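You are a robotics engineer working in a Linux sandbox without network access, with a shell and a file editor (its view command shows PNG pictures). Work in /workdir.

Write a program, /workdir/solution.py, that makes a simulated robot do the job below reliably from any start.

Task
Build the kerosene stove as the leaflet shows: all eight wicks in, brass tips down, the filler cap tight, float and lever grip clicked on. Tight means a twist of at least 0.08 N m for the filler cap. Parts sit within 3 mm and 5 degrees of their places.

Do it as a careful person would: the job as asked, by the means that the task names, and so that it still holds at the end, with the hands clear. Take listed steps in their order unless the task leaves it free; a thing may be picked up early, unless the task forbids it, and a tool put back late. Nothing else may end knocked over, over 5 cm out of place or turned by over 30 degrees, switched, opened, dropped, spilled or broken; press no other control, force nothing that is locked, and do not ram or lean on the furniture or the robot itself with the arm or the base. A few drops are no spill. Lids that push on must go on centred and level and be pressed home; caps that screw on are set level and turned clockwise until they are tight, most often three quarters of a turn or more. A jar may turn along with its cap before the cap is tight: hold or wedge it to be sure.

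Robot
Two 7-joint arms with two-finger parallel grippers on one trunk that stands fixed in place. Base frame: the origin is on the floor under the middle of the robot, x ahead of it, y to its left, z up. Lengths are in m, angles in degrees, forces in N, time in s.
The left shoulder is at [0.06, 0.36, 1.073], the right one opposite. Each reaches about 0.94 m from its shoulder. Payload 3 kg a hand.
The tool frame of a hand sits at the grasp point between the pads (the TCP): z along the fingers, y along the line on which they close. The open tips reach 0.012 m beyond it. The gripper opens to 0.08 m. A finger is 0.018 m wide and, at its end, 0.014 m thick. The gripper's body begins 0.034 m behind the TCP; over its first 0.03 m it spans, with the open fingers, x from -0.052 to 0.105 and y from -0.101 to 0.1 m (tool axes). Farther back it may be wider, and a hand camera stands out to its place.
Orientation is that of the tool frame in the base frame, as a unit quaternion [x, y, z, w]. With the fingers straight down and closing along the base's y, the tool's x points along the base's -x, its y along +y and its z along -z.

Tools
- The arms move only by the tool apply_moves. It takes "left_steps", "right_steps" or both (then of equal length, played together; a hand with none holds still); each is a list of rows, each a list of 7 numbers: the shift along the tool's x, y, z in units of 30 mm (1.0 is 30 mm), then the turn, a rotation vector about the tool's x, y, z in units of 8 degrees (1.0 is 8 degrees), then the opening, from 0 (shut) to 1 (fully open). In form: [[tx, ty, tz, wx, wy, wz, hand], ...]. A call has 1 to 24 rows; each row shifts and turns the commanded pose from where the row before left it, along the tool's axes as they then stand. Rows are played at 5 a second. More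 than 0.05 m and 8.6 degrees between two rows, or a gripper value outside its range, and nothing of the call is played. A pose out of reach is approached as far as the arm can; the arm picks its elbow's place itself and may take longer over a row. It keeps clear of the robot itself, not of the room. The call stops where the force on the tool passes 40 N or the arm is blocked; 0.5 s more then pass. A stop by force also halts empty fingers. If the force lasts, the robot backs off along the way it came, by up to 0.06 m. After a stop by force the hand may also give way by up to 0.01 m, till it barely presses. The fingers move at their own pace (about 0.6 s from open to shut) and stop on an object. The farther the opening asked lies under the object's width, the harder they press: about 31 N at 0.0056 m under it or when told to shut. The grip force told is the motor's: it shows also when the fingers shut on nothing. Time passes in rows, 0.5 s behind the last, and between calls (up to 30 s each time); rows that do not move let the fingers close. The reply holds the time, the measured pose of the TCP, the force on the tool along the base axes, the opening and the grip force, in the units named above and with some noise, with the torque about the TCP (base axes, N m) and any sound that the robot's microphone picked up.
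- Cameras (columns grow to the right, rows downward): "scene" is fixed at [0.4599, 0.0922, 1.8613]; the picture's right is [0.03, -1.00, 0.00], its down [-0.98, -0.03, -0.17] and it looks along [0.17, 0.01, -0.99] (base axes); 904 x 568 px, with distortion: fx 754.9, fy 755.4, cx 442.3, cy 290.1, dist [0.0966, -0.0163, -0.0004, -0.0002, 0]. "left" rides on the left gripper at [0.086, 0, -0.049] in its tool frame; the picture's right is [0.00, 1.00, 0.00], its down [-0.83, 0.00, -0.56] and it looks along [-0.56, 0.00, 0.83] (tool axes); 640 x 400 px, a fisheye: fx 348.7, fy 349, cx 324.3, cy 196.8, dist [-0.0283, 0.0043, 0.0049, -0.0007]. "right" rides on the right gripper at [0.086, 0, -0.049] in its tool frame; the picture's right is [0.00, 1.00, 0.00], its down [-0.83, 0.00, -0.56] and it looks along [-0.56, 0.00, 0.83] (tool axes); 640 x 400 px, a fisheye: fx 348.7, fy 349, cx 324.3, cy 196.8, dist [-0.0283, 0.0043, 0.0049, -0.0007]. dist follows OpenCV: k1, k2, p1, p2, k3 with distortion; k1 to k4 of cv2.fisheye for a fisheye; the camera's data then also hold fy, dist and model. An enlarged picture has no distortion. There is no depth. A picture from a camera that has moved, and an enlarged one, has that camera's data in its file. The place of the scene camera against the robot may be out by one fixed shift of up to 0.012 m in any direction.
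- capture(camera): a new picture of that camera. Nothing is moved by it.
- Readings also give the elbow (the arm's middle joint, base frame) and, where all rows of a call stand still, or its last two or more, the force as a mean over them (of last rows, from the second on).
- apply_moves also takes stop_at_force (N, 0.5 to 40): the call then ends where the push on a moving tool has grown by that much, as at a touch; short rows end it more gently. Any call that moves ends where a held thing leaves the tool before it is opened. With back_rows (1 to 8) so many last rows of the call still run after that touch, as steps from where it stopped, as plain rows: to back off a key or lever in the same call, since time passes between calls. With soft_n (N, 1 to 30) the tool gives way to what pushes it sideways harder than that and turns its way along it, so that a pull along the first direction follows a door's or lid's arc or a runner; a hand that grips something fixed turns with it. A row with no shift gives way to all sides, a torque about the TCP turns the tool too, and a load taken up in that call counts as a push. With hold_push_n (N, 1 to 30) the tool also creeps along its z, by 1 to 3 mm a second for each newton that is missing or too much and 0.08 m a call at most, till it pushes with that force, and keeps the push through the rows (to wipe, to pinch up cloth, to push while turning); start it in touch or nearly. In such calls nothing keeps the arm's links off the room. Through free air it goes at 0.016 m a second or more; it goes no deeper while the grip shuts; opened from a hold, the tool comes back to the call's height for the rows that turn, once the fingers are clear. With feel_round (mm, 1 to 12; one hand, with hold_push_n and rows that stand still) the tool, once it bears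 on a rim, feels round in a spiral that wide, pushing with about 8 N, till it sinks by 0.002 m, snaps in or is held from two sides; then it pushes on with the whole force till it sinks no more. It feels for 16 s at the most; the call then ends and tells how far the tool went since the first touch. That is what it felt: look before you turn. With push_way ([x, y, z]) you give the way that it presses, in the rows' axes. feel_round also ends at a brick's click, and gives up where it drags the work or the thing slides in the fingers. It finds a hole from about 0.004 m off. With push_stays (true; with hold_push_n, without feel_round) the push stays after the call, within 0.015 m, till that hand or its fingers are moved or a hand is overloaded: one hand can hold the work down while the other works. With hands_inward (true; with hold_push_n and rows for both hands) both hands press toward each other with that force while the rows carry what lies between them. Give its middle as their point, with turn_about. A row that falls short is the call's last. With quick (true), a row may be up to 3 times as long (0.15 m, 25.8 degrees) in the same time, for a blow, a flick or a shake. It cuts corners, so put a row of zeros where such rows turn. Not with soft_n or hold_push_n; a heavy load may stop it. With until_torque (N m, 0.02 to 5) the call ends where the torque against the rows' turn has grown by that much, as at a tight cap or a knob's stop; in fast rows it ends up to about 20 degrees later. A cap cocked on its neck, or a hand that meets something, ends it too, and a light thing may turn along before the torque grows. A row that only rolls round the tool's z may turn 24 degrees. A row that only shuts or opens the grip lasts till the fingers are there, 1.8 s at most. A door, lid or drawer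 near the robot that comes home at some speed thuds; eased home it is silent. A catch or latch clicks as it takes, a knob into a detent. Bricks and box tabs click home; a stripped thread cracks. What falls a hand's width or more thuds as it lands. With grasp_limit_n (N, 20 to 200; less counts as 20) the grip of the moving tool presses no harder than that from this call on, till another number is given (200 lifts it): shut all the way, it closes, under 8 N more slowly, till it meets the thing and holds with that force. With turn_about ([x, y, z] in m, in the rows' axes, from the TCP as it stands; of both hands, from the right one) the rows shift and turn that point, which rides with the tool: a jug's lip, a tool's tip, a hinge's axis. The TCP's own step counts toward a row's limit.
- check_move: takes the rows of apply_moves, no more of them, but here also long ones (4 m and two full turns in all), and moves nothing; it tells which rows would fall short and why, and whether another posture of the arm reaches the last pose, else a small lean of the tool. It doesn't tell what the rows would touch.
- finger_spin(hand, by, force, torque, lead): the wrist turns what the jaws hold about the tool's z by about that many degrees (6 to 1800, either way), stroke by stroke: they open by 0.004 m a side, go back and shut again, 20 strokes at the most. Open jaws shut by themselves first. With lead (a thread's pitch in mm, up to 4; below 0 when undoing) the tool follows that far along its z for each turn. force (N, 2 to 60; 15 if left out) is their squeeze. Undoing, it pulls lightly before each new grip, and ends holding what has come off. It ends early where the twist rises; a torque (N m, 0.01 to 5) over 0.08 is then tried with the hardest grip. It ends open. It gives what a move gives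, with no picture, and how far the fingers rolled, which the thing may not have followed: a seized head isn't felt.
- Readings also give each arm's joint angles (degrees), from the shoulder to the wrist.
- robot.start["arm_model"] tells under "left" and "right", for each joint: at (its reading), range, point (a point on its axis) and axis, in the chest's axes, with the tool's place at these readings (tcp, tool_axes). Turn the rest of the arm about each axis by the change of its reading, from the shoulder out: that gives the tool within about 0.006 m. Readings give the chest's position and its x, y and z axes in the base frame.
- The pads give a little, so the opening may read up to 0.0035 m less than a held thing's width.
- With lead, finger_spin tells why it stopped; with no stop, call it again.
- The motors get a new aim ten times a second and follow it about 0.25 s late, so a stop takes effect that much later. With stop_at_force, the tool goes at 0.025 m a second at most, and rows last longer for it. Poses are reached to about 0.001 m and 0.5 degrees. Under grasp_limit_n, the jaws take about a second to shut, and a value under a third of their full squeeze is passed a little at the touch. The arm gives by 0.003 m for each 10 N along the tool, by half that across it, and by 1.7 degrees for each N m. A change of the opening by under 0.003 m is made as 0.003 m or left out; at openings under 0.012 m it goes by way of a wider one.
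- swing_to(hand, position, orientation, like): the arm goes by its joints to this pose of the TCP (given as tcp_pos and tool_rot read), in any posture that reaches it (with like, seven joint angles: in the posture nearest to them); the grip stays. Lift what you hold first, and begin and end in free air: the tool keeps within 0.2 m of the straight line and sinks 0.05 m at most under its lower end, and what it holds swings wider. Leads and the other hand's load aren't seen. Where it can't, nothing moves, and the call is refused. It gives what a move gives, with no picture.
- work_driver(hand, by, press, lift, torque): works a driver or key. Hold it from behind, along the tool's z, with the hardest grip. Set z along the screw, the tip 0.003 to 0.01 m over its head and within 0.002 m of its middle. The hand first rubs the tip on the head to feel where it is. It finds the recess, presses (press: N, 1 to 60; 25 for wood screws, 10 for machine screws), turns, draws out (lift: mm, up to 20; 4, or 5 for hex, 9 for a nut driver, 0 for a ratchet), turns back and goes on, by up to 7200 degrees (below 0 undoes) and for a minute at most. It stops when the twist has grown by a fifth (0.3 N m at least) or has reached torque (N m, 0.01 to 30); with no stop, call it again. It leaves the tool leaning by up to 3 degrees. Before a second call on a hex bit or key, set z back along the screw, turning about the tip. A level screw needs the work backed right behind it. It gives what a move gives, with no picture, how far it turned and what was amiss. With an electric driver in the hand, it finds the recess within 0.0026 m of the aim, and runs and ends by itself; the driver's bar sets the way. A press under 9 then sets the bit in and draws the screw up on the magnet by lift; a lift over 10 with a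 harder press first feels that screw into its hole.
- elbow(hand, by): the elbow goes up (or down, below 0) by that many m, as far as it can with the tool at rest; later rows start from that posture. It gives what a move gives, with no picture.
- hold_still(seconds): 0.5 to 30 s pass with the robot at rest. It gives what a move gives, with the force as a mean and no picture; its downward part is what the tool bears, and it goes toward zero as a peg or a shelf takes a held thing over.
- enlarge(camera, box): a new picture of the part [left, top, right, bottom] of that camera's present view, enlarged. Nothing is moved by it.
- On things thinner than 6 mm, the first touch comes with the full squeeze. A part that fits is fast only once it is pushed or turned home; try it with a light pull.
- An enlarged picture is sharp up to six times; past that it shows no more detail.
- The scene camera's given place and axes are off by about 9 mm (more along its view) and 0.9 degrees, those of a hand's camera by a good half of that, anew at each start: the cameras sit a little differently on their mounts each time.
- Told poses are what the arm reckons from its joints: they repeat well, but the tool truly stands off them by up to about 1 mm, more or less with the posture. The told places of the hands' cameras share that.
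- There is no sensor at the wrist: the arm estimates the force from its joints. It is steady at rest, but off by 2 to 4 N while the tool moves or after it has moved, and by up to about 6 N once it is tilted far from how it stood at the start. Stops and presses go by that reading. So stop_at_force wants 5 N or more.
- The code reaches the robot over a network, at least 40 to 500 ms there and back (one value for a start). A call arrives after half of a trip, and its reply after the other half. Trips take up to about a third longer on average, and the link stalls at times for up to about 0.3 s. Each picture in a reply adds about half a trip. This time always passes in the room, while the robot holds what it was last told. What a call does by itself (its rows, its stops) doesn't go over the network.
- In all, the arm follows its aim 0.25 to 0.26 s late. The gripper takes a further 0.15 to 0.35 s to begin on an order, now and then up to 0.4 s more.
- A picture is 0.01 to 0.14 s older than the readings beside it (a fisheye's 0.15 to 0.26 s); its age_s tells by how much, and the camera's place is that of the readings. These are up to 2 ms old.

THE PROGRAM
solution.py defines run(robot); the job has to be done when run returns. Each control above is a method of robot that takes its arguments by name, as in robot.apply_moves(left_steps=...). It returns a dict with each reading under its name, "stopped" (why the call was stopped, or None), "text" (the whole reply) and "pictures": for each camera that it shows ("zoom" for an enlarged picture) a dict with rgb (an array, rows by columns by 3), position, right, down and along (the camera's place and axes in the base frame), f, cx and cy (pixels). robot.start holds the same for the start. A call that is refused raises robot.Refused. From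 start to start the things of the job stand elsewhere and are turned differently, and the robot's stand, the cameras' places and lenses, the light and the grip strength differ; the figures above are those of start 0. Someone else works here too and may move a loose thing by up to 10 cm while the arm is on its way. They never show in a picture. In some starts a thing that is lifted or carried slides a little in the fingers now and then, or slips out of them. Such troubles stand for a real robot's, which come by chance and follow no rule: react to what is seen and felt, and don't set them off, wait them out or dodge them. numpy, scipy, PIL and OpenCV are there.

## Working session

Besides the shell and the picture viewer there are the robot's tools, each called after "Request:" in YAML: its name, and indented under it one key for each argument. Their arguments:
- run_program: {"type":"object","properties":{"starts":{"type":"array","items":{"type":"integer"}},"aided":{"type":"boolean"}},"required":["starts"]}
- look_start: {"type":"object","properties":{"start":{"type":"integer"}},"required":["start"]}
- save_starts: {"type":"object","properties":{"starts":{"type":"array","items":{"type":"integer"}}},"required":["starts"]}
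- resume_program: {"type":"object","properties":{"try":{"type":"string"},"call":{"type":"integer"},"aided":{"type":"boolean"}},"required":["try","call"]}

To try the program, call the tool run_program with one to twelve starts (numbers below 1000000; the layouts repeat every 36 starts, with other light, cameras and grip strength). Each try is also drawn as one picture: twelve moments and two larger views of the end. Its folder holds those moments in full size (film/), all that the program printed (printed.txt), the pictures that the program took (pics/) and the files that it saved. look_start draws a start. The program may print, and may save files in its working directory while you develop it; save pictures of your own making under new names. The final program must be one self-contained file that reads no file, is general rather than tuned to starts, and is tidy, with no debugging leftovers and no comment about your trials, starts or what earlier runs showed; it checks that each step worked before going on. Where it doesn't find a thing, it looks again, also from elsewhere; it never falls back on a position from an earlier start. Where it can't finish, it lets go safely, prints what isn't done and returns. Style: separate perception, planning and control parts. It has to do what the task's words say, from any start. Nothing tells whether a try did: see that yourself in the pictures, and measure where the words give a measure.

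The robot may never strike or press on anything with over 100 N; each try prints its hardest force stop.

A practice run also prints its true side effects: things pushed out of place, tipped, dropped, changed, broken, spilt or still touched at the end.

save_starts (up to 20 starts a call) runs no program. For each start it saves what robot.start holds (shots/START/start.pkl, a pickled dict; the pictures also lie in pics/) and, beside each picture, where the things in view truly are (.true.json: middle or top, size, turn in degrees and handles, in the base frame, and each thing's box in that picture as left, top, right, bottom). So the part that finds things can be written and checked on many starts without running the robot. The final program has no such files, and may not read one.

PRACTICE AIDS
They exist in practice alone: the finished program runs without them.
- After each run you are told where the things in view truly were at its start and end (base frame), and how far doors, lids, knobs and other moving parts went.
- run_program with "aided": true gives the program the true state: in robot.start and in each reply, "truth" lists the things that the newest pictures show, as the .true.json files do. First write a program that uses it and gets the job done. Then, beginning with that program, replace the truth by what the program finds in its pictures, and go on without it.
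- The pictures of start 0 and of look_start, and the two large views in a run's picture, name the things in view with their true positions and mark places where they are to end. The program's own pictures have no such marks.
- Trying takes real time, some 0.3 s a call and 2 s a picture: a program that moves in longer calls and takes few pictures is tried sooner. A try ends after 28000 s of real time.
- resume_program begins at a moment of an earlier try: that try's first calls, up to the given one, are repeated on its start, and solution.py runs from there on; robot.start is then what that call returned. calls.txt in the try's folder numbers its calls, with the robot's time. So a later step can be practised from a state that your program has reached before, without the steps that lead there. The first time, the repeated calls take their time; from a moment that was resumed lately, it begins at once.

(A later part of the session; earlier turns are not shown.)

```bash
cd /workdir && cat src/d_scene.py src/e_planning.py
```

```text
def slides(span, step, rise=(0,)):
    """Level shifts in a square grid (mm), at each of the rises."""
    way = np.arange(-span, span + step / 2, step)
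    return shift(*np.array(grid(way, way, rise)) * MM)


def about(point, moves):
    """Moves about a point, as moves in the base frame."""
    return frame(position=point) @ moves @ frame(position=-point)


def find_tank(view):
    """The tank's pose from the green ring of its body, or None."""
    green = cv2.morphologyEx(np.uint8(view.tinted((1, 1, 1))[..., 1] < -0.25), cv2.MORPH_CLOSE, np.ones((7, 7)))
    outlines = cv2.findContours(green, cv2.RETR_EXTERNAL, cv2.CHAIN_APPROX_NONE)[0]
    for hull in sorted(map(cv2.convexHull, outlines), key=cv2.contourArea)[:-4:-1]:
        rays = view.rays(hull[:, 0].astype(float))
        spans = angle_between(rays[:, None], rays)
        way = view.rays(np.array(cv2.minAreaRect(hull)[0]))
        middle = view.eye + way * 99 * MM / np.sin(np.radians(max(spans.max(), 1) / 2))
        pose = frame(position=middle - [0, 0, 30 * MM])
        moves = (frame(position=np.outer(np.arange(-45, 46, 9) * MM, way))[:, None] @ slides(18, 3)).reshape(-1, 4, 4)
        pose = fit_tank(view, best_move([view], TANK, pose, moves, 2 * MM))
        if score([view], TANK, pose) > 0.3:
            return pose
    return None


def fit_tank(view, pose):
    """The tank's pose in one view from a rough one, whichever way it is turned."""
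    pose = best_move([view], TANK, pose, slides(10, 1, (-8, -4, 0, 4, 8)), 1.2 * MM)
    pose = refine([view], TANK, pose, (9, 9, 9, 1, 1, 0), (3, 2))
    pose = best_move([view], TANK, pose, about(pose[:3, 3], turn("z", np.arange(0, 360, 1.5))), 0.8 * MM)
    return refine([view], TANK, pose, (9, 9, 9, 2, 2, 2), (2, 1.5, 1, 1, 0.7))


def find_tcp(view):
    """Where a view of the open fingers has the point between their pads, in the camera's frame; or None."""
    view.hidden_by = []
    pose = best_move([view], PADS, view.tool, slides(12, 1.2, np.arange(-12, 12.1, 1.2)), 0.7 * MM)
    pose = refine([view], PADS, pose, (3, 3, 3, 0.7, 0.7, 0.7), (1.5, 1, 0.7, 0.5))
    return carry(inverse(view.pose), pose[:3, 3]) if score([view], PADS, pose) > 0.5 else None


def calibrate(lens, views, sightings, tcp):
    """How a camera really sits on its mount, the tank's pose, and how far the views are still at odds.

    `sightings` are the tank's pose as each view has it, `tcp` is what find_tcp gave."""
    marks = np.array([[*polar(0.06, a), 0.075] for a in range(0, 360, 90)])
    seen = [carry(inverse(v.pose) @ pose, marks) for v, pose in zip(views, sightings)]

    def tank_pose(numbers):
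        return shift(*numbers[6:9]) @ turn("z", numbers[9])

    def misses(numbers):
        mount = twist(numbers[:6])
        off = [carry(v.told @ mount, s) - carry(tank_pose(numbers), marks) for v, s in zip(views, seen)]
        pads = np.zeros(3) if tcp is None else 4 * carry(lens @ mount, tcp)
        return np.concatenate([np.ravel(off) / MM, pads / MM, numbers[:3] / (8 * MM), numbers[3:6] / 0.015])

    fit = least_squares(misses, [0, 0, 0, 0, 0, 0, *sightings[0][:3, 3], heading(sightings[0])], x_scale="jac")
    return twist(fit.x[:6]), tank_pose(fit.x), np.abs(fit.fun[:-9]).max() * MM


def level_plane(centre, height, cell, behind):
    """A grid of points over the table, from its front to some way behind the centre."""
    xs, ys = np.arange(-0.29, behind, cell), np.arange(-0.6, 0.6, cell)
    return np.stack(np.broadcast_arrays(xs[:, None], ys, height), -1) + centre


def peaks(values, count, apart):
    """The places of the highest peaks of a map."""
    tops = np.argwhere(values == cv2.dilate(values, np.ones((2 * apart + 1, 2 * apart + 1))))
    return [tuple(top) for top in tops[np.argsort(-values[tuple(tops.T)])[:count]]]


def outline_places(views, shape, rest, yaws, centre, count):
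    """The poses at which a shape's outline from above shows best; it lies as in `rest`, turned by one of the yaws."""
    cell = 2 * MM
    points, tangents = shape.edges(carry(inverse(rest), 50 * UP), cell)
    points, tangents = carry(rest, points), tangents @ rest[:3, :3].T
    height = np.median(points[:, 2])
    level = np.abs(points[:, 2] - height) < 3 * MM
    plane = level_plane(centre, height, cell, 0.25)
    field, seen_by = np.zeros((2,) + plane.shape[:2], np.float32), np.zeros(plane.shape[:2], np.float32)
    for view in views:
        seen = view.shows(plane.reshape(-1, 3)).reshape(seen_by.shape)
        if seen.any():
            seen_by += seen
            for layer, way in zip(field, unit(np.array([[1.0, 0, 0], [1, 1, 0]]))):
                layer[seen] += edge_support(view, shape.tint, plane[seen], way, 0.8 * cell)
    field /= np.maximum(seen_by, 1)
    half, maps = int(np.linalg.norm(points[level, :2], axis=1).max() / cell) + 1, []
    for yaw in yaws:
        cells = np.round(carry(turn("z", yaw), points[level])[:, :2] / cell).astype(int) + half
        twice = 2 * (np.arctan2(tangents[level, 1], tangents[level, 0]) + np.radians(yaw))
        kernels = np.zeros((2, 2 * half + 1, 2 * half + 1), np.float32)
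        np.add.at(kernels, (slice(None), *cells.T), [np.cos(twice), np.sin(twice)])
        maps.append(sum(cv2.filter2D(f, -1, k, borderType=cv2.BORDER_CONSTANT) for f, k in zip(field, kernels)))
    return [shift(*plane[top][:2], centre[2]) @ turn("z", yaws[np.argmax([m[top] for m in maps])]) @ rest
            for top in peaks(np.max(maps, 0), count, 5)]


def spot_places(views, cues, centre, others, count):
    """The points at which a small spot stands out best in all the cues, where the views see past the other things."""
    plane = level_plane(centre, 0.01, 2.5 * MM, 0.13)
    total, seen_by = np.zeros(plane.shape[:2] + (len(cues),), np.float32), np.zeros(plane.shape[:2], np.float32)
    disc = cv2.getStructuringElement(cv2.MORPH_ELLIPSE, (15, 15))
    for view in views:
        seen = view.shows(plane.reshape(-1, 3), others).reshape(seen_by.shape)
        seen = cv2.erode(np.uint8(seen), np.ones((3, 3))) > 0
        seen_by += seen
        colours = sample(view.tinted((1, 1, 1)), view.project(plane))
        for k, cue in enumerate(cues):
            values = colours @ np.float32(cue)
            around = cv2.dilate(np.where(seen, cv2.erode(np.where(seen, values, 9), disc), -9), disc)
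            total[..., k] += cv2.GaussianBlur(np.where(seen, values - around, 0) ** 2, (0, 0), 2)
    spots = np.prod(total / (cv2.GaussianBlur(seen_by, (0, 0), 2)[..., None] + 0.5), 2)
    return [plane[top] for top in peaks(spots, count, 6)]


ANY_AXES = [np.array([*polar(np.sin(np.radians(tilt)), yaw), np.cos(np.radians(tilt))])
            for tilt, count in ((0, 1), (20, 8), (40, 14), (65, 14), (93, 22), (120, 10), (150, 8), (180, 1))
            for yaw in np.arange(count) * 360 / count]


def any_poses(views, shape, point, floor, others, count):
    """The likeliest poses of a small thing that lies any way up near a point, on or just under the floor's height."""
    moves, skin, found = slides(7.5, 1.5, (-10.5, -7, -3.5, 0)), shape.skin(), []
    for axis in ANY_AXES:
        pose = with_axis([*point[:2], floor], axis) @ frame(position=-shape.middle)
        pose = raised(pose, floor - carry(pose, skin)[:, 2].min())
        values = evidence(views, shape, pose, moves, 1.0 * MM, others)
        found.append((values.max(), moves[np.argmax(values)] @ pose))
    return [pose for _, pose in sorted(found, key=lambda entry: -entry[0])[:count]]


class Thing:
    """Something on the table, and where it was last seen."""

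    def __init__(self, name, shape, kind=None, seat=None):
        self.name, self.shape, self.kind, self.seat = name, shape, kind, seat
        self.small = bool(kind and kind.cues)
        self.round = bool(kind and not kind.sides)
        self.pose = None
        self.fitted = False

    @property
    def middle(self):
        return carry(self.pose, self.shape.middle)


class Scene:
    """What is known of the things on the table."""

    def __init__(self):
        self.tank, self.rack, self.mat = Thing("tank", TANK), Thing("wick block", RACK), Thing("mat", MAT)
        self.parts = [Thing(kind.name, kind.shape, kind, seat) for kind in KINDS for seat in kind.seats]
        self.unseen = None

    @property
    def floor(self):
        """The height of the mat's top."""
        return self.tank.pose[2, 3]

    def things(self, *left_out):
        return [t for t in (self.tank, self.rack, *self.parts) if t.pose is not None and t not in left_out]

    def bodies(self, *left_out):
        return [(t.shape, t.pose) for t in self.things(*left_out)]

    def seat(self, part):
        """The pose in which a part belongs."""
        seat = self.tank.pose @ part.seat
        for carrier in self.parts:
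            if carrier.name == part.kind.carrier and carrier.fitted:
                seat[:2, 3] = carry(carrier.pose, carrier.shape.height * UP)[:2]
        return seat

    def move_tank(self, pose):
        """Notes a new pose of the tank, which takes the fitted parts along."""
        for part in self.parts:
            if part.fitted:
                part.pose = pose @ inverse(self.tank.pose) @ part.pose
        self.tank.pose = pose

    def ground(self):
        """The mat and the table as pillars, or the height up to which things may stand that are not yet seen."""
        if self.unseen is not None:
            return np.array([[0, 0, 0, 2, 2, 0, 0, self.unseen]])
        return np.vstack([MAT.pillars(self.mat.pose), [0, 0, 0, 2, 2, 0, 0, self.floor - MAT_THICKNESS]])

    def obstacles(self, *left_out):
        """All that stands on the ground as pillars, with the room behind the mat in which the leaflet leans."""
        pillars = [shape.pillars(pose) for shape, pose in self.bodies(*left_out)]
        if self.tank.pose is not None:
            mat = shift(-0.055) @ frame(position=self.tank.pose[:3, 3]) if self.mat.pose is None else self.mat.pose
            pillars.append(LEAFLET_ROOM.pillars(mat))
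        return np.vstack([np.zeros((1, 8)), *pillars])

    def pillars(self, *left_out):
        return np.vstack([self.ground(), self.obstacles(*left_out)])

    def score(self, views, thing, pose):
        return score(views, thing.shape, pose, self.bodies(thing))

    def fit(self, views, thing, pose):
        """The pose of a thing near a rough one; upright and on the mat where the views come close to that."""
        shape, others, spin = thing.shape, self.bodies(thing), 0 if thing.round else 5
        if thing.kind is None:
            return refine(views, shape, pose, (5, 5, 0, 0, 0, spin), (4, 3, 2, 1, 1), others)
        if not thing.round:
            turns = about(pose[:3, 3], turn("z", np.arange(0, 360 / thing.kind.sides, 2)))
            pose = best_move(views, shape, pose, turns, 2 * MM, others)
        tilt, reaches = (15, (2, 1.5, 1.5, 1, 1, 0.7, 0.5)) if thing.small else (5, (5, 4, 3, 2, 2, 1.5, 1, 1))
        pose = refine(views, shape, pose, (5, 5, 5, tilt, tilt, spin), reaches, others, pose @ shift(z=0.7 * shape.height))
        if np.radians(lean(pose)) * shape.size < 3 * MM and abs(pose[2, 3] - self.floor) < 3 * MM:
            upright = shift(*carry(pose, shape.middle)[:2], self.floor) @ turn("z", heading(pose))
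            pose = refine(views, shape, upright, (3, 3, 0, 0, 0, spin), (1.5, 1, 0.7), others)
        return pose

    def choose(self, views, thing, poses, least):
        """Gives a thing the fitted pose that the views bear out best, or None if no score reaches `least`."""
        poses = [self.fit(views, thing, pose) for pose in poses]
        scores = [self.score(views, thing, pose) for pose in poses]
        thing.pose = poses[np.argmax(scores)] if max(scores, default=0) >= least else None
        DBG(thing, scores, poses)
        return thing.pose is not None

    def find(self, views, thing):
        """Looks for one of the larger things all over the table."""
        centre, shape = self.tank.pose[:3, 3], thing.shape
        if thing is self.mat:
            return self.choose(views, thing, outline_places(views, shape, np.eye(4), np.arange(-12, 12.1, 0.5), centre, 1), 0.4)
        if shape is WICK:
            poses = [self.rack.pose @ place(at, 0) for at in RACK_HOLES]
        else:
            poses = outline_places(views, shape, np.eye(4), np.arange(0, 180, 4) if thing is self.rack else [0], centre, 6)
        poses = [pose for pose in poses if all(np.linalg.norm((pose - t.pose)[:2, 3]) > t.shape.radius
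                                               for t in self.things(thing, self.rack))]
        if shape is WICK:
            return any(self.choose(views, thing, [pose], 0.45) for pose in poses)
        return self.choose(views, thing, poses, 0.45)

    def follow(self, views, thing, span):
        """The pose of a thing that has at most slid `span` mm since it was last seen, and its score."""
        shape, others = thing.shape, self.bodies(thing)
        spin = 0 if thing.round and lean(thing.pose) < 10 else 2
        pose = best_move(views, shape, thing.pose, slides(span, 1), 0.8 * MM, others)
        pose = refine(views, shape, pose, (2, 2, 0, 0, 0, spin), (1.5, 1, 0.7, 0.5), others, frame(position=thing.middle))
        return pose, self.score(views, thing, pose)

    def register(self, view):
        """Shifts a view from afar so that it has the tank where the tank is; False if it doesn't show the tank."""
        others = self.bodies(self.tank)
        pose = best_move([view], TANK, self.tank.pose, slides(6, 1), 1 * MM, others)
        pose = refine([view], TANK, pose, (2, 2, 2, 0, 0, 0), (2, 1.5, 1, 0.7), others)
        shown = self.score([view], self.tank, pose) > 0.35
        view.pose = frame(position=(self.tank.pose - pose)[:3, 3]) @ view.pose
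        return shown

    def in_hand(self, views, part, tool):
        """The pose of a part that may have slid or swung between the pads, and its score."""
        shape, others, pads = part.shape, self.bodies(part), tool @ shift(z=PAD_MIDDLE)
        droop = 5 if part.kind.wall else 1
        freedom, reaches = (2, 0.3, 2, droop, 4, droop / 2), (3, 2, 1.5, 1, 1, 0.7) if part.kind.wall else (1.5, 1, 1, 0.7, 0.5)
        along, out, swing, sag = grid(np.arange(-8, 8.1, 2), np.arange(-4, 12.1, 2), np.arange(-24, 24.1, 2),
                                      np.arange(-8, 8.1, 2) if part.kind.wall else [0])
        slips = pads @ shift(along * MM, 0, out * MM) @ turn("y", swing) @ turn("x", sag) @ inverse(pads)
        poses = [refine(views, shape, pose, freedom, reaches, others, pads)
                 for pose in (part.pose, best_move(views, shape, part.pose, slips, 1.2 * MM, others))]
        scores = [self.score(views, part, pose) for pose in poses]
        best = int(scores[1] > scores[0] + 0.04)
        return poses[best], scores[best]

    def on_seat(self, views, part, highest):
        """The pose of a part that was let go on its seat and may stand up to `highest` over it, and its score."""
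        shape, others, seat = part.shape, self.bodies(part), self.seat(part)
        poses = [raised(seat, rise) for rise in np.arange(-4 * MM * bool(part.kind.fixing), highest, 1.5 * MM)]
        moves = slides(3, 1)
        values = np.array([evidence(views, shape, pose, moves, 0.6 * MM, others) for pose in poses])
        rise, move = np.unravel_index(np.argmax(values), values.shape)
        pose = moves[move] @ poses[rise]
        pose = refine(views, shape, pose, (2, 2, 2, 3, 3, 0 if part.round else 2), (2, 1.5, 1, 1, 0.7), others,
                      pose @ shift(z=0.7 * shape.height))
        return pose, self.score(views, part, pose)


def DBG(*a):
    pass


# ======================================================================================
# Planning
# ======================================================================================

class Kinematics:
    """One arm's joints: where they put the tool, and which angles reach a pose with the elbow up."""

    def __init__(self, model, chest, tool):
        self.at, (self.low, self.high) = np.array(model["at"]), np.array(model["range"]).T
        self.points, self.axes = carry(chest, model["point"]), unit(np.array(model["axis"]) @ chest[:3, :3].T)
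        self.tool = tool
        swing, stretch, nod, roll = grid(np.arange(-90, 91, 15), (0, 0.5, 1), (-35, 0, 35),
                                         np.arange(self.low[6] + 15, self.high[6], 20))
        self.seeds = np.stack([swing, 70 * stretch - 25, 0 * roll, 150 - 95 * stretch, 0 * roll,
                               55 + 25 * stretch + nod, roll], 1)
        self.seed_poses = self.forward(self.seeds)[0]

    def forward(self, joints):
        """The tool's pose, and a point on each joint's axis and that axis."""
        pose, points, axes = frame(position=0 * joints[..., :3]), [], []
        for i, (point, axis) in enumerate(zip(self.points, self.axes)):
            points.append(carry(pose, point))
            axes.append(pose[..., :3, :3] @ axis)
            angle, cross = np.radians(joints[..., i] - self.at[i])[..., None, None], np.cross(np.eye(3), axis)
            rotation = np.eye(3) + np.sin(angle) * cross + (1 - np.cos(angle)) * (cross @ cross)
            pose = pose @ frame(rotation, point - rotation @ point)
        return pose @ self.tool, np.stack(points, -2), np.stack(axes, -2)

    def solve(self, poses):
        """Joint angles for a stack of poses, and how strained they are (infinite where none reach)."""
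        weights = np.array([0.1, 0.1, 0.1, 1])
        a, b = [(p[:, :3] * weights).reshape(len(p), -1) for p in (poses, self.seed_poses)]
        joints = self.seeds[np.argmin(np.sum(b * b, 1) - 2 * a @ b.T, 1)]
        for k in range(24):
            tool, points, axes = self.forward(joints)
            rotation = Rotation.from_matrix(poses[:, :3, :3] @ np.swapaxes(tool[:, :3, :3], 1, 2)).as_rotvec()
            miss = np.hstack([poses[:, :3, 3] - tool[:, :3, 3], 0.3 * rotation])
            slopes = np.concatenate([np.cross(axes, tool[:, None, :3, 3] - points), 0.3 * axes], 2)
            pull = np.array([0, 0, 0.003, 0, 0, 0, 0]) * (k < 18)
            gain = slopes @ np.swapaxes(slopes, 1, 2) + np.diag(pull + 0.001)
            step = np.linalg.solve(gain, slopes @ miss[..., None] - (pull * np.radians(joints))[..., None])[..., 0]
            step /= np.maximum(np.abs(step).max(1, keepdims=True) / 0.4, 1)
            joints = np.clip(joints + np.degrees(step), self.low + 4, self.high - 4)
        room = np.minimum(joints - self.low, self.high - joints)
        strain = np.sum(np.clip(1 - room / 25, 0, 1) ** 2, 1) * 2 + (np.maximum(70 - joints[:, 3], 0) / 22) ** 2
        strain += (joints[:, 2] / 40) ** 2 + (joints[:, 4] / 110) ** 2
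        return joints, np.where((np.linalg.norm(miss, axis=1) < 2 * MM) & (joints[:, 3] > 40), strain, np.inf)

    def bones(self, joints):
        """Eight points along the forearm, and two along the hand."""
        tool, points, _ = self.forward(joints)
        elbow, wrist = points[..., 3:4, :], points[..., 5:6, :]
        hand = carry(tool, [[0, 0, -0.2], [0, 0, -0.08]])
        return np.concatenate([elbow + np.linspace(0, 1, 8)[:, None] * (wrist - elbow), hand], -2)


def clearance(points, pillars, enough):
    """For each set of points its least distance from the pillars, counted up to `enough`."""
    flat = points.reshape(-1, 3)
    gaps = np.full(len(flat), enough)
    low = np.flatnonzero(flat[:, 2] < pillars[:, 7].max() + enough)
    low = low[np.argsort(flat[low, 2])]
    xs, ys, zs = flat[low].T.copy()
    for x, y, yaw, length, width, inner, outer, top in pillars:
        count, span = np.searchsorted(zs, top + enough), np.hypot(length, width) + outer + enough
        near = np.flatnonzero((np.abs(xs[:count] - x) < span) & (np.abs(ys[:count] - y) < span))
        (cos, sin), dx, dy = polar(1, yaw), xs[near] - x, ys[near] - y
        out = np.hypot(np.maximum(np.abs(cos * dx + sin * dy) - length, 0),
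                       np.maximum(np.abs(cos * dy - sin * dx) - width, 0))
        gap = np.hypot(np.maximum(np.maximum(inner - out, out - outer), 0), np.maximum(zs[near] - top, 0))
        gaps[low[near]] = np.minimum(gaps[low[near]], gap)
    return gaps.reshape(points.shape[:-1]).min(-1)


def gaps_at(poses, skin, pillars, least, enough):
    """The clearance of a skin at each pose; where that is under `least`, a sparse part of the skin tells."""
    gaps = np.full(len(poses), enough)
    for step in (23, 5, 1):
        open_ = gaps >= least
        if open_.any():
            gaps[open_] = clearance(carry(poses[open_], skin[::step]), pillars, enough if step == 1 else least)
    return gaps


def straight(start, goal, spin=None):
    """The way from start to goal, as a function of the share done; `spin` is its turn about the vertical."""
    if spin is None:
        spin = wrapped(heading(goal @ turn("z", 90)) - heading(start @ turn("z", 90)))
    rest = untwist(inverse(start) @ turn("z", -spin) @ goal)[3:]

    def way(share):
        poses = turn("z", share * spin) @ start @ twist(np.outer(share, [0, 0, 0, *rest]))
        poses[:, :3, 3] = start[:3, 3] + np.outer(share, (goal - start)[:3, 3])
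        return poses
    return way


def jointwise(kinematics, start, goal, ends):
    """The way on which all joints turn evenly between the two sets of angles in `ends`."""
    first, last = untwist(inverse(kinematics.forward(ends)[0]) @ np.array([start, goal]))

    def way(share):
        mix = share[:, None]
        return kinematics.forward(ends[0] + mix * (ends[1] - ends[0]))[0] @ twist(first + mix * (last - first))
    return way


def paced(way, pace):
    """Poses along a way that ease in and out, at most `pace` and 8 degrees apart."""
    share = np.linspace(0, 1, 41)
    poses = way(share)
    steps = np.linalg.norm(untwist(inverse(poses[:-1]) @ poses[1:]).reshape(-1, 2, 3), axis=2)
    rows = np.concatenate([[0], np.cumsum(np.max(steps / [pace, np.radians(8)], 1) + 1e-6)])
    count = int(np.ceil(rows[-1] + 1.5)) if rows[-1] > 0.5 else 1
    speeds = np.minimum(np.minimum(np.arange(1, count + 1), np.arange(count, 0, -1)) / 2.5, 1)
    return way(np.interp(np.cumsum(speeds) / speeds.sum() * rows[-1], rows, share))
```

```bash
cd /workdir && cat src/f_planner.py
```

```text
Option = namedtuple("Option", "cost arm pose joints index")
Transfer = namedtuple("Transfer", "cost arm part source pick grasp target final", defaults=[False])
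Shove = namedtuple("Shove", "cost arm part start move width")
TILTS = {side * tilt for side in (1, -1) for tilt in (0, 10, 20, 27, 34, 40, 44, 48, 54, 62, 70, 80, 90)}
HEADROOM, PUSH_GAP = 0.06, 4 * MM
HAND_SKIN = np.vstack([PALM.skin(12 * MM), WRIST.skin(14 * MM)])


def rest_pose(hand):
    """Out of the other arm's way, with the camera turned toward the middle of the table."""
    side = 1 if hand == "left" else -1
    return shift(0.44, 0.46 * side, 1.10) @ hand_down(180 - 45 * side, -12)


def grasps(part, tilt, low, upright):
    """Poses of the tool in a part's frame, with the fingers `tilt` degrees off its axis.

    Unless the part is upright they close along its y."""
    kind = part.kind
    spin, side = grid(np.arange(0, 360, 10) if upright else (0, 180), (1, -1) if kind.wall else (1,))
    if kind.sides:
        between = np.abs((spin + 90 * side) % 120 - 60) <= 30
        spin, side = spin[between], side[between]
    height = low * MM + PAD_HALF * np.abs(polar(1, tilt)).sum()
    return turn("z", spin) @ shift(0, side * kind.wall * MM, height) @ hand_down(0, tilt) @ shift(z=-PAD_MIDDLE)


def pushes(skin, way, width, side):
    """Poses of the tool just behind a thing that is to be pushed toward the heading `way`, and their costs.

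    It is pushed by the finger on that `side`, or by both where that is 0."""
    rolls = side * np.array([0, 10, 20, 28]) if side else (-24, -16, -8, 0, 8, 16, 24)
    face, tilt, roll, height = grid((0, 90, 180, 270), (-20, -10, 0, 12, 24, 36, 42, 48), rolls, (0.1, 0.45))
    turns, ahead = hand_down(face, tilt) @ turn("x", roll), carry(turn("z", -way), skin)
    tips = np.vstack([block.skin(4 * MM) for block in fingers(width).solids[::4] if side * block.pose[1, 3] >= 0])
    tips = carry(turns, tips)
    z = ahead[:, 2].min() + np.maximum(height * np.ptp(ahead[:, 2]), 2 * MM) - tips[..., 2].min(1)
    touching = tips[..., 2] + z[:, None] < ahead[:, 2].max()
    x = ahead[:, 0].min() - PUSH_GAP - np.where(touching, tips[..., 0], -1).max(1)
    y = (ahead[:, 1].min() + ahead[:, 1].max()) / 2 - (tips[..., 1] * touching).sum(1) / touching.sum(1)
    return turn("z", way) @ shift(x, y, z) @ turns, np.abs(tilt) / 40 + np.abs(roll) / 20 + 2 * height + 0.5 * abs(side)


def inside_mat(points, overhang=0):
    """How far inside the mat's edge points lie that are given in its frame."""
    return np.min(MAT.solids[0].half[:2] + [0, overhang] - np.abs(points[:, :2]), 1)


def as_source(part):
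    """A part's pose as a stack of one, with its y level unless it is upright."""
    level = part.round and lean(part.pose) >= 10
    return (with_axis(part.pose[:3, 3], part.pose[:3, 2]) if level else part.pose)[None]


def seatings(part, seat):
    """The poses over its seat in which a part may be let go, and their costs."""
    drop, spin = grid(range(len(part.kind.drops)), np.arange(0, 360, 10 if part.round else 360 / part.kind.sides))
    return seat @ shift(z=np.array(part.kind.drops)[drop] * MM) @ turn("z", spin), 0.5 * drop


class Planner:
    """Chooses hands, grasps, viewpoints and routes that keep clear of everything in the scene."""

    def __init__(self, scene, arms):
        self.scene, self.arms = scene, arms
        self.shunned = []
        self.resting = {a: a.kinematics.bones(a.kinematics.solve(rest_pose(a.hand)[None])[0])[0] for a in arms}

    def crowding(self, poses, width, thing=None, held=False, room=1 * MM):
        """The cost of standing at each pose for being near things: infinite where the hand would touch one.

        The fingers may touch `thing`; the rest of the hand only if the thing is held and so moves along."""
        costs, fingertips = np.zeros(len(poses)), fingers(width).skin(4 * MM)
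        for skin, pillars, least, span, weight in (
                (HAND_SKIN, self.scene.pillars(thing if held else None), room + 3.5 * MM, 25 * MM, 3),
                (fingertips, self.scene.obstacles(thing), room, 7 * MM, 1.5),
                (fingertips, self.scene.ground(), 0.8 * room, 1 * MM, 0)):
            free = np.isfinite(costs)
            gaps = gaps_at(poses[free], skin, pillars, least, least + span)
            costs[free] += np.where(gaps >= least, weight * (1 - (gaps - least) / span) ** 2, np.inf)
        return costs

    def blocked(self, eyes, target, *ignored):
        """Which of the eyes have something between them and the target."""
        lines = target + np.linspace(0.04, 0.7, 40)[:, None] * (eyes - target)[:, None]
        return clearance(lines, self.scene.obstacles(*ignored), MM) <= 0

    def cheapest(self, arm, poses, costs, joints=None, headroom=0.0):
        """The pose that suits an arm best, coming from the given joint angles, or None."""
        for shunned_arm, pose in self.shunned:
            alike = np.linalg.norm((poses - pose)[:, :3] * [0.1, 0.1, 0.1, 1], axis=(1, 2)) < 0.05
            costs = costs + 6 * alike * (shunned_arm is arm)
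        usable = np.flatnonzero(np.isfinite(costs))
        if not len(usable):
            return None
        angles, strain = arm.kinematics.solve(poses[usable])
        if headroom:
            strain = np.maximum(strain, arm.kinematics.solve(raised(poses[usable], headroom))[1])
        bones = arm.kinematics.bones(angles)
        other = np.vstack([b for a, b in self.resting.items() if a is not arm])
        apart = np.linalg.norm(bones[:, :, None] - other, axis=3).min((1, 2))
        total = costs[usable] + strain + np.abs(angles - (arm.joints if joints is None else joints)).max(1) / 250
        total[(apart < 0.24) | (clearance(bones[:, :8], self.scene.pillars(), 0.1) < 0.08)] = np.inf
        best = np.argmin(total)
        if not np.isfinite(total[best]):
            return None
        return Option(total[best], arm, poses[usable[best]], angles[best], usable[best])

    def viewpoint(self, target, distance, slant, arms=None, unlike=(), ignored=()):
        """A pose from which a camera sees the target `slant` degrees off the vertical, and not from the ways
        in `unlike`; None if no hand can."""
        yaw, tilt, aside = grid(np.arange(0, 360, 15), (34, 22, 10, -2, -14), (-18, -6, 6))
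        options = []
        for arm in arms or self.arms:
            turned = hand_down(yaw, tilt) @ arm.lens
            sight = (turned @ turn("x", -aside))[:, :3, 2]
            poses = frame(turned[:, :3, :3], target - distance * sight) @ inverse(arm.lens)
            costs = self.crowding(poses, arm.width, room=15 * MM) + np.abs(angle_between(sight, -UP) - slant) / 12
            costs += 4 * self.blocked(target - distance * sight, target, *ignored) + np.abs(aside) / 40
            for way in unlike:
                costs += np.maximum(1.4 * slant - angle_between(sight, way), 0) / 10
            options.append(self.cheapest(arm, poses, costs))
        return best_of(options)

    def picks(self, part, sources, tilt, low):
        """Poses of the tool for taking a part at each of the sources, with their costs and the source of each."""
        held = grasps(part, tilt, low, lean(sources[0]) < 10)
        poses = (sources[:, None] @ held).reshape(-1, 4, 4)
        width = (part.kind.width + part.kind.play[0]) * MM
        tips, lifted, sunk = fingers(width).skin(6 * MM), np.zeros(len(poses)), np.ones(len(poses), bool)
        for _ in range(16):
            sunk[sunk] = clearance(carry(poses[sunk], tips), self.scene.ground(), 2 * MM) < 1.2 * MM
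            if not sunk.any():
                break
            poses[sunk], lifted[sunk] = raised(poses[sunk], 0.5 * MM), lifted[sunk] + 0.5
        costs = lifted / 4 + self.crowding(poses, width, part)
        return poses, np.where(angle_between(poses[:, :3, 2], -UP) < 65, costs, np.inf), np.arange(len(poses)) // len(held)

    def can_take(self, part):
        return any(np.isfinite(self.picks(part, as_source(part), tilt, low)[1]).any()
                   for tilt in TILTS for low in part.kind.lows)

    def placing(self, arm, part, grasp, targets, costs, joints=None):
        """The best pose of the tool for setting down a part that it holds so, at one of the targets; or None."""
        poses, width = targets @ grasp, (part.kind.width + part.kind.play[1]) * MM
        return self.cheapest(arm, poses, costs + self.crowding(poses, width, part, held=True), joints, HEADROOM)

    def transfer(self, part, sources, targets, costs):
        """The best way of taking a part from one of the sources to one of the targets, or None."""
        best = None
        for base, tilt, low in sorted((abs(t) / 25 + k, t, low) for t in TILTS for k, low in enumerate(part.kind.lows)):
            if best and best.cost < base + 1.5:
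                break
            arms = self.arms
            if len(sources) > 1:
                arms = [a for a in arms if self.placing(a, part, grasps(part, tilt, low, True)[0], targets, costs)]
            if not arms:
                continue
            poses, pick_costs, source = self.picks(part, sources, tilt, low)
            for arm in arms:
                pick = self.cheapest(arm, poses, base + pick_costs, headroom=HEADROOM)
                if pick and not (best and best.cost < pick.cost):
                    start = sources[source[pick.index]]
                    grasp = inverse(start) @ pick.pose
                    put = self.placing(arm, part, grasp, targets, costs, pick.joints)
                    if put:
                        best = best_of([best, Transfer(pick.cost + put.cost, arm, part, start, pick.pose, grasp,
                                                       targets[put.index])])
        return best

    def free_spots(self, part, margin):
        """Points on the mat where a part has that margin all round, and how much room each has."""
        spots = np.stack(grid(np.arange(-0.15, 0.151, 0.01), np.arange(-0.465, 0.466, 0.015), [0]), 1)
        overhang = 0.08 if part.kind.sides else 0      # three legs stand firm across the mat's end
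        spots = carry(self.scene.mat.pose, spots[inside_mat(spots, overhang) > max(0.5 * part.shape.radius, 0.03)])
        room = clearance(spots[:, None], self.scene.obstacles(part), 0.15)
        for other in self.scene.things(part):
            room = np.minimum(room, np.linalg.norm((spots - other.middle)[:, :2], axis=1) - other.shape.radius)
        free = room > (part.shape.radius if lean(part.pose) < 60 else part.shape.size) + margin
        return spots[free], room[free]

    def resting_places(self, part):
        """Poses in which a part can be laid down in the open, on its side if it lies so now."""
        spots, room = self.free_spots(part, 15 * MM)
        chosen = []
        for spot in spots[np.argsort(0.05 * np.linalg.norm(spots - self.scene.tank.pose[:3, 3], axis=1) - room)]:
            if all(np.linalg.norm(spot - other) > 0.045 for other in chosen):
                chosen.append(spot)
        lying = turn("y", lean(part.pose)) if lean(part.pose) > 60 else np.eye(4)
        lying = shift(*-carry(lying, part.shape.middle)[:2], -carry(lying, part.shape.skin())[:, 2].min()) @ lying
        yaws = turn("z", np.arange(0, 360, 20) if lean(lying) > 10 else [0])
        return (frame(position=np.reshape(chosen[:16], (-1, 1, 3))) @ yaws @ lying).reshape(-1, 4, 4)

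    def toward_seat(self, part):
        """The transfer of a part to its seat, or else to a place from which it can get there; or None."""
        seats = seatings(part, self.scene.seat(part))
        direct = self.transfer(part, as_source(part), *seats)
        if (not direct or direct.cost > 9) and self.can_take(part):
            places = self.resting_places(part)
            for _ in range(3):
                onward = self.transfer(part, places, *seats) if len(places) else None
                if onward is None or direct and direct.cost < onward.cost + 2:
                    break
                spins = turn("z", np.arange(0, 360, 10) if lean(onward.source) < 10 else [0])
                first = self.transfer(part, as_source(part), raised(onward.source, 1 * MM) @ spins, 0)
                if first:
                    return first
                places = places[np.abs(places - onward.source).max((1, 2)) > 0.06]
        return direct and direct._replace(final=True)

    def out_of_the_way(self, other, busy):
        """The transfer of a standing part to a spot farther from the busy points, or None."""
        spots, room = self.free_spots(other, 12 * MM)
        now, *apart = np.linalg.norm((np.vstack([other.middle, spots])[:, None] - busy)[..., :2], axis=2).min(1)
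        gain = np.minimum(apart, 0.3) + 0.3 * np.minimum(room - other.shape.radius, 0.05)
        best = [k for k in np.argsort(-gain)[:8] if apart[k] > now + 0.02]
        if not best:
            return None
        targets = frame(position=spots[best, None] + 1.5 * MM * UP) @ turn("z", np.arange(0, 360, 30))
        return self.transfer(other, as_source(other), targets.reshape(-1, 4, 4), np.repeat(-40 * (gain[best] - gain.max()), 12))

    def openness(self, part, points):
        """How much room there is for the hand's body round each point."""
        radius, angle = grid((0.02, 0.045, 0.07, 0.1), np.arange(0, 360, 20))
        around = points[:, None] * [1, 1, 0] + np.stack([*polar(radius, angle), self.scene.floor + 0.04 + 0 * angle], 1)
        return (clearance(around[..., None, :], self.scene.obstacles(part), 0.02) / 0.02 * (0.13 - radius)).sum(1)

    def shove(self, part):
        """A push with a fingertip that takes a part into more open space, or None."""
        skin, obstacles = carry(part.pose, part.shape.skin(4 * MM)), self.scene.obstacles(part)
        ways, lengths = grid(np.arange(0, 360, 15), (0.02, 0.035, 0.05, 0.07))
        moves = np.stack([*polar(lengths, ways), 0 * ways], 1)
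        swept = clearance(skin + np.linspace(0.2, 1, 7)[:, None, None, None] * moves[:, None], obstacles, 2 * MM).min(0)
        inside = inside_mat(carry(inverse(self.scene.mat.pose), part.middle + moves))
        gain = self.openness(part, part.middle + moves) - self.openness(part, part.middle[None])
        usable = (swept >= clearance(skin, obstacles, 2 * MM) - 0.3 * MM) & (inside > part.shape.size) & (gain > 0.05)
        best = None
        for k in np.flatnonzero(usable)[np.argsort(-gain[usable])]:
            if best and best.cost < 2.5 - 3 * gain[k]:
                break
            for width, side in ((FULL_WIDTH, 1), (FULL_WIDTH, -1), (6 * MM, 0)):
                poses, costs = pushes(skin, ways[k], width, side)
                for share in (0, 1, 0.5, 0.25, 0.75):
                    free = np.isfinite(costs)
                    moved = frame(position=share * (moves[k] + PUSH_GAP * unit(moves[k]))) @ poses[free]
                    costs[free] += self.crowding(moved, width, part if share else None, held=share > 0) / 5
                for arm in self.arms:
                    push = self.cheapest(arm, poses, costs - 3 * gain[k], headroom=HEADROOM)
                    best = best_of([best, push and Shove(push.cost, arm, part, push.pose, moves[k], width)])
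        return best

    def next_move(self, part):
        """The next transfer or shove that gets a part nearer to its seat, if need be by clearing the way; or None."""
        move = self.toward_seat(part)
        if move:
            return move
        busy = np.array([part.middle, self.scene.seat(part)[:3, 3]])
        gaps = {other: np.linalg.norm((other.middle - busy)[:, :2], axis=1).min() - other.shape.radius
                for other in self.scene.things(part, self.scene.tank, self.scene.rack)
                if not other.fitted and other.shape is not WICK and lean(other.pose) < 10}
        near = [other for other in sorted(gaps, key=gaps.get)[:3] if gaps[other] < 0.13]
        clearings = [move for move in (self.out_of_the_way(other, busy) for other in near) if move]

        def opens(clearing, plan):
            stood, clearing.part.pose = clearing.part.pose, clearing.target
            possible = plan(part)
            clearing.part.pose = stood
            return possible

        move = next((c for c in clearings if opens(c, self.toward_seat)), None)
        if not move and part.pose[2, 3] < self.scene.floor + 0.03 and (part.small or lean(part.pose) > 60):
            move = self.shove(part) or next((c for c in clearings if opens(c, self.shove)), None)
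        return move or next(iter(clearings), None)

    def poke(self, part, top):
        """The pose in which the tip of the shut fingers bears on the middle of a part's top; or None."""
        yaw, tilt = grid(np.arange(0, 360, 15), (0, 10, -10, 20, -20, 30, -30, 40))
        poses = frame(position=top) @ hand_down(yaw, tilt) @ shift(PAD_HALF * np.sign(tilt), 0, -TIP)
        costs = self.crowding(poses, 0, part) + np.abs(tilt) / 20
        return best_of([self.cheapest(arm, poses, costs, headroom=HEADROOM) for arm in self.arms])

    def stroke(self, part):
        """The longest clockwise turn for which a hand can hold a part on its seat: the pose to begin in, and the degrees."""
        kind, step, options = part.kind, 5, []
        seat = frame(position=self.scene.seat(part)[:3, 3])
        for tilt in (0, 10, -10, 20, -20):
            poses = seat @ turn("z", np.arange(0, 360, step)) @ grasps(part, tilt, kind.lows[0], True)[0]
            free = np.isfinite(self.crowding(poses, (kind.width + kind.play[1]) * MM, part, room=0.7 * MM))
            for arm in self.arms:
                joints, strain = arm.kinematics.solve(poses)
                smooth = free & (strain < 2) & (np.abs(joints - np.roll(joints, 1, 0)).max(1) < 25)
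                arcs = step * (np.cumprod([np.roll(smooth, k) for k in range(19)], 0).sum(0) - 1)
                option = self.cheapest(arm, poses, np.where(arcs >= 20, abs(tilt) / 5 - arcs / 10, np.inf), headroom=HEADROOM)
                options.append((option, arcs[option.index]) if option else None)
            if any(options):
                return min(filter(None, options), key=lambda entry: entry[0].cost)
        return None, 0

    def hover(self, pose, points, pillars, gap):
        """The pose raised so far that the points, which ride on it, are `gap` clear of the pillars."""
        rises = np.arange(0.01, 0.25, 0.003)
        clear = clearance(carry(raised(pose, rises), points), pillars, 2 * gap) >= gap
        return raised(pose, rises[np.argmax(clear)])

    def route(self, arm, goal):
        """The ways up, across and down to a goal, as low as the things between allow; None if there are none."""
        start, kinematics = arm.pose, arm.kinematics
        if np.linalg.norm((goal - start)[:2, 3]) < 6 * MM and np.abs(goal - start)[:3, :3].max() < 0.06:
            return None, None, straight(start, goal)
        skin = [HAND_SKIN, fingers(arm.width).skin(6 * MM)]
        if arm.load:
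            skin.append(carry(inverse(arm.grasp), arm.load.shape.skin(7 * MM)))
        skin, pillars = np.vstack(skin), self.scene.pillars(arm.load)
        for level in min(start[2, 3], goal[2, 3]) + np.arange(0, 0.42, 0.012):
            a, b = (raised(p, max(level - p[2, 3], 0)) for p in (start, goal))
            if clearance(carry(np.array([a, b]), skin), pillars, 0.03).min() < 0.018:
                continue
            ends, strain = kinematics.solve(np.array([a, b]))
            curved = jointwise(kinematics, a, b, ends)
            spin = wrapped(np.diff(heading(curved(np.linspace(0, 1, 40)) @ turn("z", 90)))).sum()
            for way in (straight(a, b, spin), curved):
                poses = paced(way, 0.02)
                if (way is curved or kinematics.solve(poses)[1].max() < min(strain.max(), 3) + 0.5) \
                        and clearance(carry(poses, skin), pillars, 0.03).min() >= 0.017:
                    return straight(start, a), way, straight(b, goal)
        return None


def best_of(options):
    return min((o for o in options if o), key=lambda o: o.cost, default=None)
```

```bash
cd /workdir && cat src/g_control.py src/h_lookout.py
```

```text
# ======================================================================================
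# Control
# ======================================================================================

FAST, STEADY, SLOW = 0.048, 0.02, 0.009     # metres a row


class Setback(Exception):
    """A step did not work; the job takes stock and tries again."""


class Replan(Exception):
    """A plan turned out not to fit; the job makes another."""


class Arm:
    """One arm with its gripper and camera, and its latest readings."""

    def __init__(self, robot, hand):
        self.robot, self.hand = robot, hand
        self.offset, self.mount = np.zeros(3), np.eye(4)
        self.load = self.grasp = None
        self.read(robot.start)
        chest = frame(np.array(robot.start["chest axes"]).T, robot.start["chest position"])
        self.kinematics = Kinematics(robot.start["arm_model"][hand], chest, self.pose)
        self.fisheye = robot.start["pictures"][hand]
        self.lens = inverse(self.pose) @ camera_pose(self.fisheye)
        self.opening = self.width

    def read(self, reply):
        def value(name):
            return np.array(reply[f"{self.hand}_{name}"], float)
        self.pose = frame(Rotation.from_quat(value("tool_rot")).as_matrix(), value("tcp_pos") + self.offset)
        self.joints, self.width = value("joint angles"), float(value("gripper_width"))
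        self.force, self.torque = value("wrist_force"), value("torque")
        self.stopped, self.heard = reply["stopped"], str(reply.get("heard") or "")
        self.settled = False
        if self.load:
            self.load.pose = self.pose @ inverse(self.grasp)

    def rows(self, poses, start=None):
        poses = np.array([self.pose if start is None else start, *poses])
        steps = untwist(inverse(poses[:-1]) @ poses[1:]) / np.repeat([0.03, np.radians(8)], 3)
        return [[*map(float, step), float(np.clip(self.opening / FULL_WIDTH, 0, 1))] for step in steps]

    def can_follow(self, poses):
        reply = self.robot.check_move(**{self.hand + "_steps": self.rows(poses[::-(len(poses) // 24 + 1)][::-1])})
        return not any("fall short" in key for key in reply)

    def follow(self, poses, start=None, **options):
        """Moves the tool through the poses; False if it was stopped on the way."""
        rows = self.rows(poses, start)
        for first in range(0, len(rows), 24):
            self.read(self.robot.apply_moves(**{self.hand + "_steps": rows[first:first + 24]}, **options))
            if self.stopped:
                return False
        return True

    def glide(self, goal, pace=STEADY, **options):
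        return self.follow(paced(straight(self.pose, goal), pace), **options)

    def swing(self, pose, joints):
        self.read(self.robot.swing_to(hand=self.hand, position=pose[:3, 3].tolist(), like=joints.tolist(),
                                      orientation=Rotation.from_matrix(pose[:3, :3]).as_quat().tolist()))

    def set_jaws(self, opening):
        self.opening = opening
        self.follow([self.pose])

    def settle(self):
        if not self.settled:
            self.read(self.robot.hold_still(seconds=0.5))
            self.settled = True

    def look(self, target, radius):
        """A view of the ball of that radius about the target, or None if it lies outside the camera's picture."""
        self.settle()
        local = carry(inverse(self.pose @ self.lens @ self.mount), target)
        off_axis, (rows, columns) = np.arctan2(np.hypot(*local[:2]), local[2]), self.fisheye["rgb"].shape[:2]
        bent = off_axis * (1 + np.dot(self.fisheye["dist"], off_axis ** np.arange(2, 10, 2)))
        middle = np.array([self.fisheye["cx"], self.fisheye["cy"]]) + self.fisheye["f"] * bent * unit(local[:2])
        half = self.fisheye["f"] * np.arctan(radius / np.linalg.norm(local))
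        box = np.clip([middle - half, middle + half], 0, [columns, rows]).round().astype(int)
        if off_axis > 1.3 or np.any(box[1] - box[0] < max(0.7 * half, 12)):
            return None
        picture = self.robot.enlarge(camera=self.hand, box=box.ravel().tolist())["pictures"]["zoom"]
        return View(picture, self.pose, self.lens, self.mount, self.width)


class Mover:
    """Takes the arms from place to place, one at a time, while the other rests out of the way."""

    def __init__(self, arms, planner):
        self.arms, self.planner = arms, planner

    def rest(self, arm):
        """Takes an arm to its resting place and unwinds its joints there."""
        goal = rest_pose(arm.hand)
        if np.linalg.norm((arm.pose - goal)[:3, 3]) > 0.02:
            self.drive(arm, self.planner.route(arm, goal))
        joints = arm.kinematics.solve(goal[None])[0][0]
        if np.abs(arm.joints - joints).max() > 45:
            arm.swing(goal, joints)

    def travel(self, arm, goal, onward=None):
        """Takes an arm to the goal, in a posture from which it also reaches the pose `onward`."""
        for other in self.arms:
            if other is not arm:
                self.rest(other)
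        beyond = [] if onward is None else [straight(goal, onward)]
        for _ in range(2):
            route = self.planner.route(arm, goal)
            if route and arm.can_follow(np.vstack([paced(way, FAST) for way in (*route, *beyond) if way])):
                return self.drive(arm, route)
            self.rest(arm)
        self.planner.shunned.append((arm, goal if onward is None else onward))
        raise Replan(f"the {arm.hand} arm cannot get there")

    def drive(self, arm, route):
        if route is None:
            raise Setback(f"the {arm.hand} arm has no free way")
        for way, pace in zip(route, (STEADY, FAST, STEADY)):
            ends = way(np.array([0.0, 1.0])) if way else None
            if way and np.abs(ends[1] - ends[0]).max() > 1 * MM and not arm.follow(paced(way, pace), ends[0]):
                raise Setback(f"the {arm.hand} arm was stopped: {arm.stopped}")


class Lookout:
    """Takes the cameras to where they see what is wanted, and keeps the scene up to date."""

    def __init__(self, scene, planner, mover):
        self.scene, self.planner, self.mover, self.arms = scene, planner, mover, mover.arms

    def go_and_see(self, target, distance, slant, arms=None, unlike=(), ignored=()):
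        """Brings a camera to bear on the target; gives its arm, or None if no hand gets there."""
        for _ in range(3):
            option = self.planner.viewpoint(target, distance, slant, arms, unlike, ignored)
            if option is None:
                break
            try:
                self.mover.travel(option.arm, option.pose)
                return option.arm
            except Replan:
                continue
        return None

    def find_tank(self):
        """Looks down on the table from one place after another till the tank shows."""
        for arm, y in zip(self.arms[::-1] * 2, (-0.05, 0.05, -0.3, 0.3)):
            self.mover.travel(arm, shift(0.47, y, 1.18) @ hand_down(180, 14))
            pose = find_tank(arm.look(carry(arm.pose @ arm.lens, 0.45 * UP), 0.4))
            if pose is not None:
                return pose
        raise Setback("the tank is not to be seen")

    def calibrate(self, arm):
        """Finds out how an arm's camera sits, from the fingers and from the tank; gives the tank's pose."""
        arm.mount = np.eye(4)
        arm.set_jaws(FULL_WIDTH)
        centre, views, sightings, tcp = self.scene.tank.pose[:3, 3], [], [], None
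        for slant in (35, 35, 5, 25, 40, 15):
            if self.go_and_see(centre + 0.1 * UP, 0.25, slant, [arm], [unit(centre + 0.1 * UP - v.eye) for v in views]):
                view = arm.look(centre + 0.06 * UP, 0.125)
                pose = fit_tank(view, self.scene.tank.pose)
                if score([view], TANK, pose) > 0.4:
                    views.append(view)
                    sightings.append(pose)
                if tcp is None:
                    tcp = find_tcp(arm.look(arm.pose[:3, 3], 0.07))
            if len(views) >= 3:
                mount, tank, miss = calibrate(arm.lens, views, sightings, tcp)
                DBG("calibrated", arm.hand, mount, tank, miss, tcp)
                if miss < 1.5 * MM:
                    arm.mount = mount
                    return tank
        raise Setback(f"the {arm.hand} camera gives no steady view of the tank")

    def get_bearings(self):
        """Finds the tank, and makes both arms and their cameras agree on where it is."""
        scene = self.scene
        scene.tank.pose, scene.unseen = None, min(arm.pose[2, 3] for arm in self.arms) - 0.06
        scene.tank.pose = self.find_tank()
        scene.unseen = scene.floor + TALLEST
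        scene.tank.pose = self.calibrate(self.arms[1])
        offset = (scene.tank.pose - self.calibrate(self.arms[0]))[:3, 3]
        if np.linalg.norm(offset) > 4 * MM:
            raise Setback("the arms disagree on where the tank is")
        self.arms[0].offset += offset

    def survey(self, slant):
        """Views of the whole mat from above."""
        views, centre = [], self.scene.tank.pose[:3, 3] + [-0.07, 0, 0]
        for y in (0.12, 0.36, -0.12, -0.36):
            arm = self.go_and_see(centre + [0, y, 0], 0.44, slant, [self.arms[int(y < 0)]], ignored=self.scene.things())
            if arm:
                views += [arm.look(centre + [0, y + aside, 0], 0.23) for aside in (-0.24, 0, 0.24) if abs(y + aside) < 0.4]
        return [view for view in views if view]

    def close_views(self, part, point):
        """Views of a thing from near by and from different sides."""
        views, distance = [], 0.16 + 1.6 * part.shape.size
        for slant in (42, 42, 30) if part.small else (30, 30):
            arm = self.go_and_see(point, distance, slant, unlike=[unit(point - view.eye) for view in views], ignored=[part])
            view = arm and arm.look(point, 1.1 * part.shape.size + 0.016)
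            if view:
                views.append(view)
        return views

    def inspect(self, part, point):
        """Finds how a small part lies that is near a point; False if it is not there."""
        scene, views = self.scene, self.close_views(part, point)
        poses = any_poses(views, part.shape, point, scene.floor, scene.bodies(part), 6)
        return scene.choose(views, part, poses, 0.5)

    def take_stock(self):
        """Finds all that is loose on the table, as far as it is not where it was."""
        scene = self.scene
        loose = [scene.rack, *sorted((p for p in scene.parts if not p.fitted), key=lambda p: (len(p.kind.cues), -p.shape.radius))]
        views = []
        for slant in (0, 25):
            scene.unseen = scene.floor + TALLEST
            views += self.survey(slant)
            for thing in loose:
                if thing.pose is not None and scene.score(views, thing, thing.pose) < 0.55:
                    thing.pose = None
            for thing in (scene.mat, *loose):
                if thing.pose is None and not thing.small:
                    scene.find(views, thing)
            if all(thing.pose is not None for thing in (scene.mat, *loose) if not thing.small):
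                scene.unseen = None
                for part in loose:
                    if part.pose is None:
                        spots = spot_places(views, part.kind.cues, scene.tank.pose[:3, 3], scene.bodies(part), 3)
                        any(self.inspect(part, spot) for spot in spots)
            missing = [thing.name for thing in (scene.mat, *loose) if thing.pose is None]
            if not missing:
                return
        raise Setback("not to be seen: " + ", ".join(missing))

    def confirm(self, arm, part):
        """Checks from over a part that it still lies as it did; gives the small move that it has made."""
        view = arm.look(part.middle, 1.15 * part.shape.size + 0.008)
        pose, value = self.scene.follow([view], part, 5) if view else (None, 0)
        DBG("confirm", part, pose, value)
        if value < 0.4:
            part.pose = None
            raise Setback(f"the {part.name} is no longer where it was")
        moved, before, part.pose = pose @ inverse(part.pose), part.middle, pose
        if np.linalg.norm(part.middle - before) > 2.5 * MM:
            raise Replan(f"the {part.name} has shifted")
        return moved

    def confirm_tank(self, arm, seat):
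        """Checks from over a seat where the tank is."""
        scene = self.scene
        view = arm.look((seat[:3, 3] + scene.tank.middle) / 2, 0.11) or arm.look(seat[:3, 3], 0.11)
        pose, value = scene.follow([view], scene.tank, 8) if view else (None, 0)
        DBG("tank", scene.tank, pose, value)
        if value < 0.35:
            raise Setback("the tank is no longer where it was")
        scene.move_tank(pose)

    def both_views(self, arm, part, point, radius):
        """Views of a point near the tank from the working hand and from the resting one."""
        other = self.arms[arm is self.arms[0]]
        views = [arm.look(point, radius)]
        wide = other.look(self.scene.tank.middle + 0.02 * UP, 0.13)
        near = other.look(point, radius)
        if wide and near:
            for view in (wide, near):
                view.hidden_by += [(fingers(arm.width), arm.pose), (PALM, arm.pose), (WRIST, arm.pose)]
            if self.scene.register(wide):
                near.pose[:3, 3] = wide.eye
                views.append(near)
        return [view for view in views if view]

    def check_load(self, arm):
        """Measures how the held part sits in the fingers."""
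        part = arm.load
        views = self.both_views(arm, part, part.middle, 1.1 * part.shape.size + 0.008)
        pose, value = self.scene.in_hand(views, part, arm.pose)
        DBG("held", part, pose, value, len(views))
        if value < 0.35:
            raise Setback(f"the {part.name} is not in the fingers as it should be")
        part.pose, arm.grasp = pose, inverse(pose) @ arm.pose

    def check_seat(self, arm, part, highest):
        """Measures where a part has come to rest on its seat; gives its offset from that, and its lean."""
        seat = self.scene.seat(part)
        self.confirm_tank(arm, seat)
        seat = self.scene.seat(part)
        views = self.both_views(arm, part, carry(seat, part.shape.middle) + highest / 2 * UP, 1.1 * part.shape.size + highest / 2)
        pose, value = self.scene.on_seat(views, part, highest)
        DBG("seat", part, pose, value, len(views))
        if value < 0.4:
            part.pose = None
            raise Setback(f"the {part.name} is not on its seat")
        part.pose = pose
        return part.middle - carry(seat, part.shape.middle), lean(pose)
```

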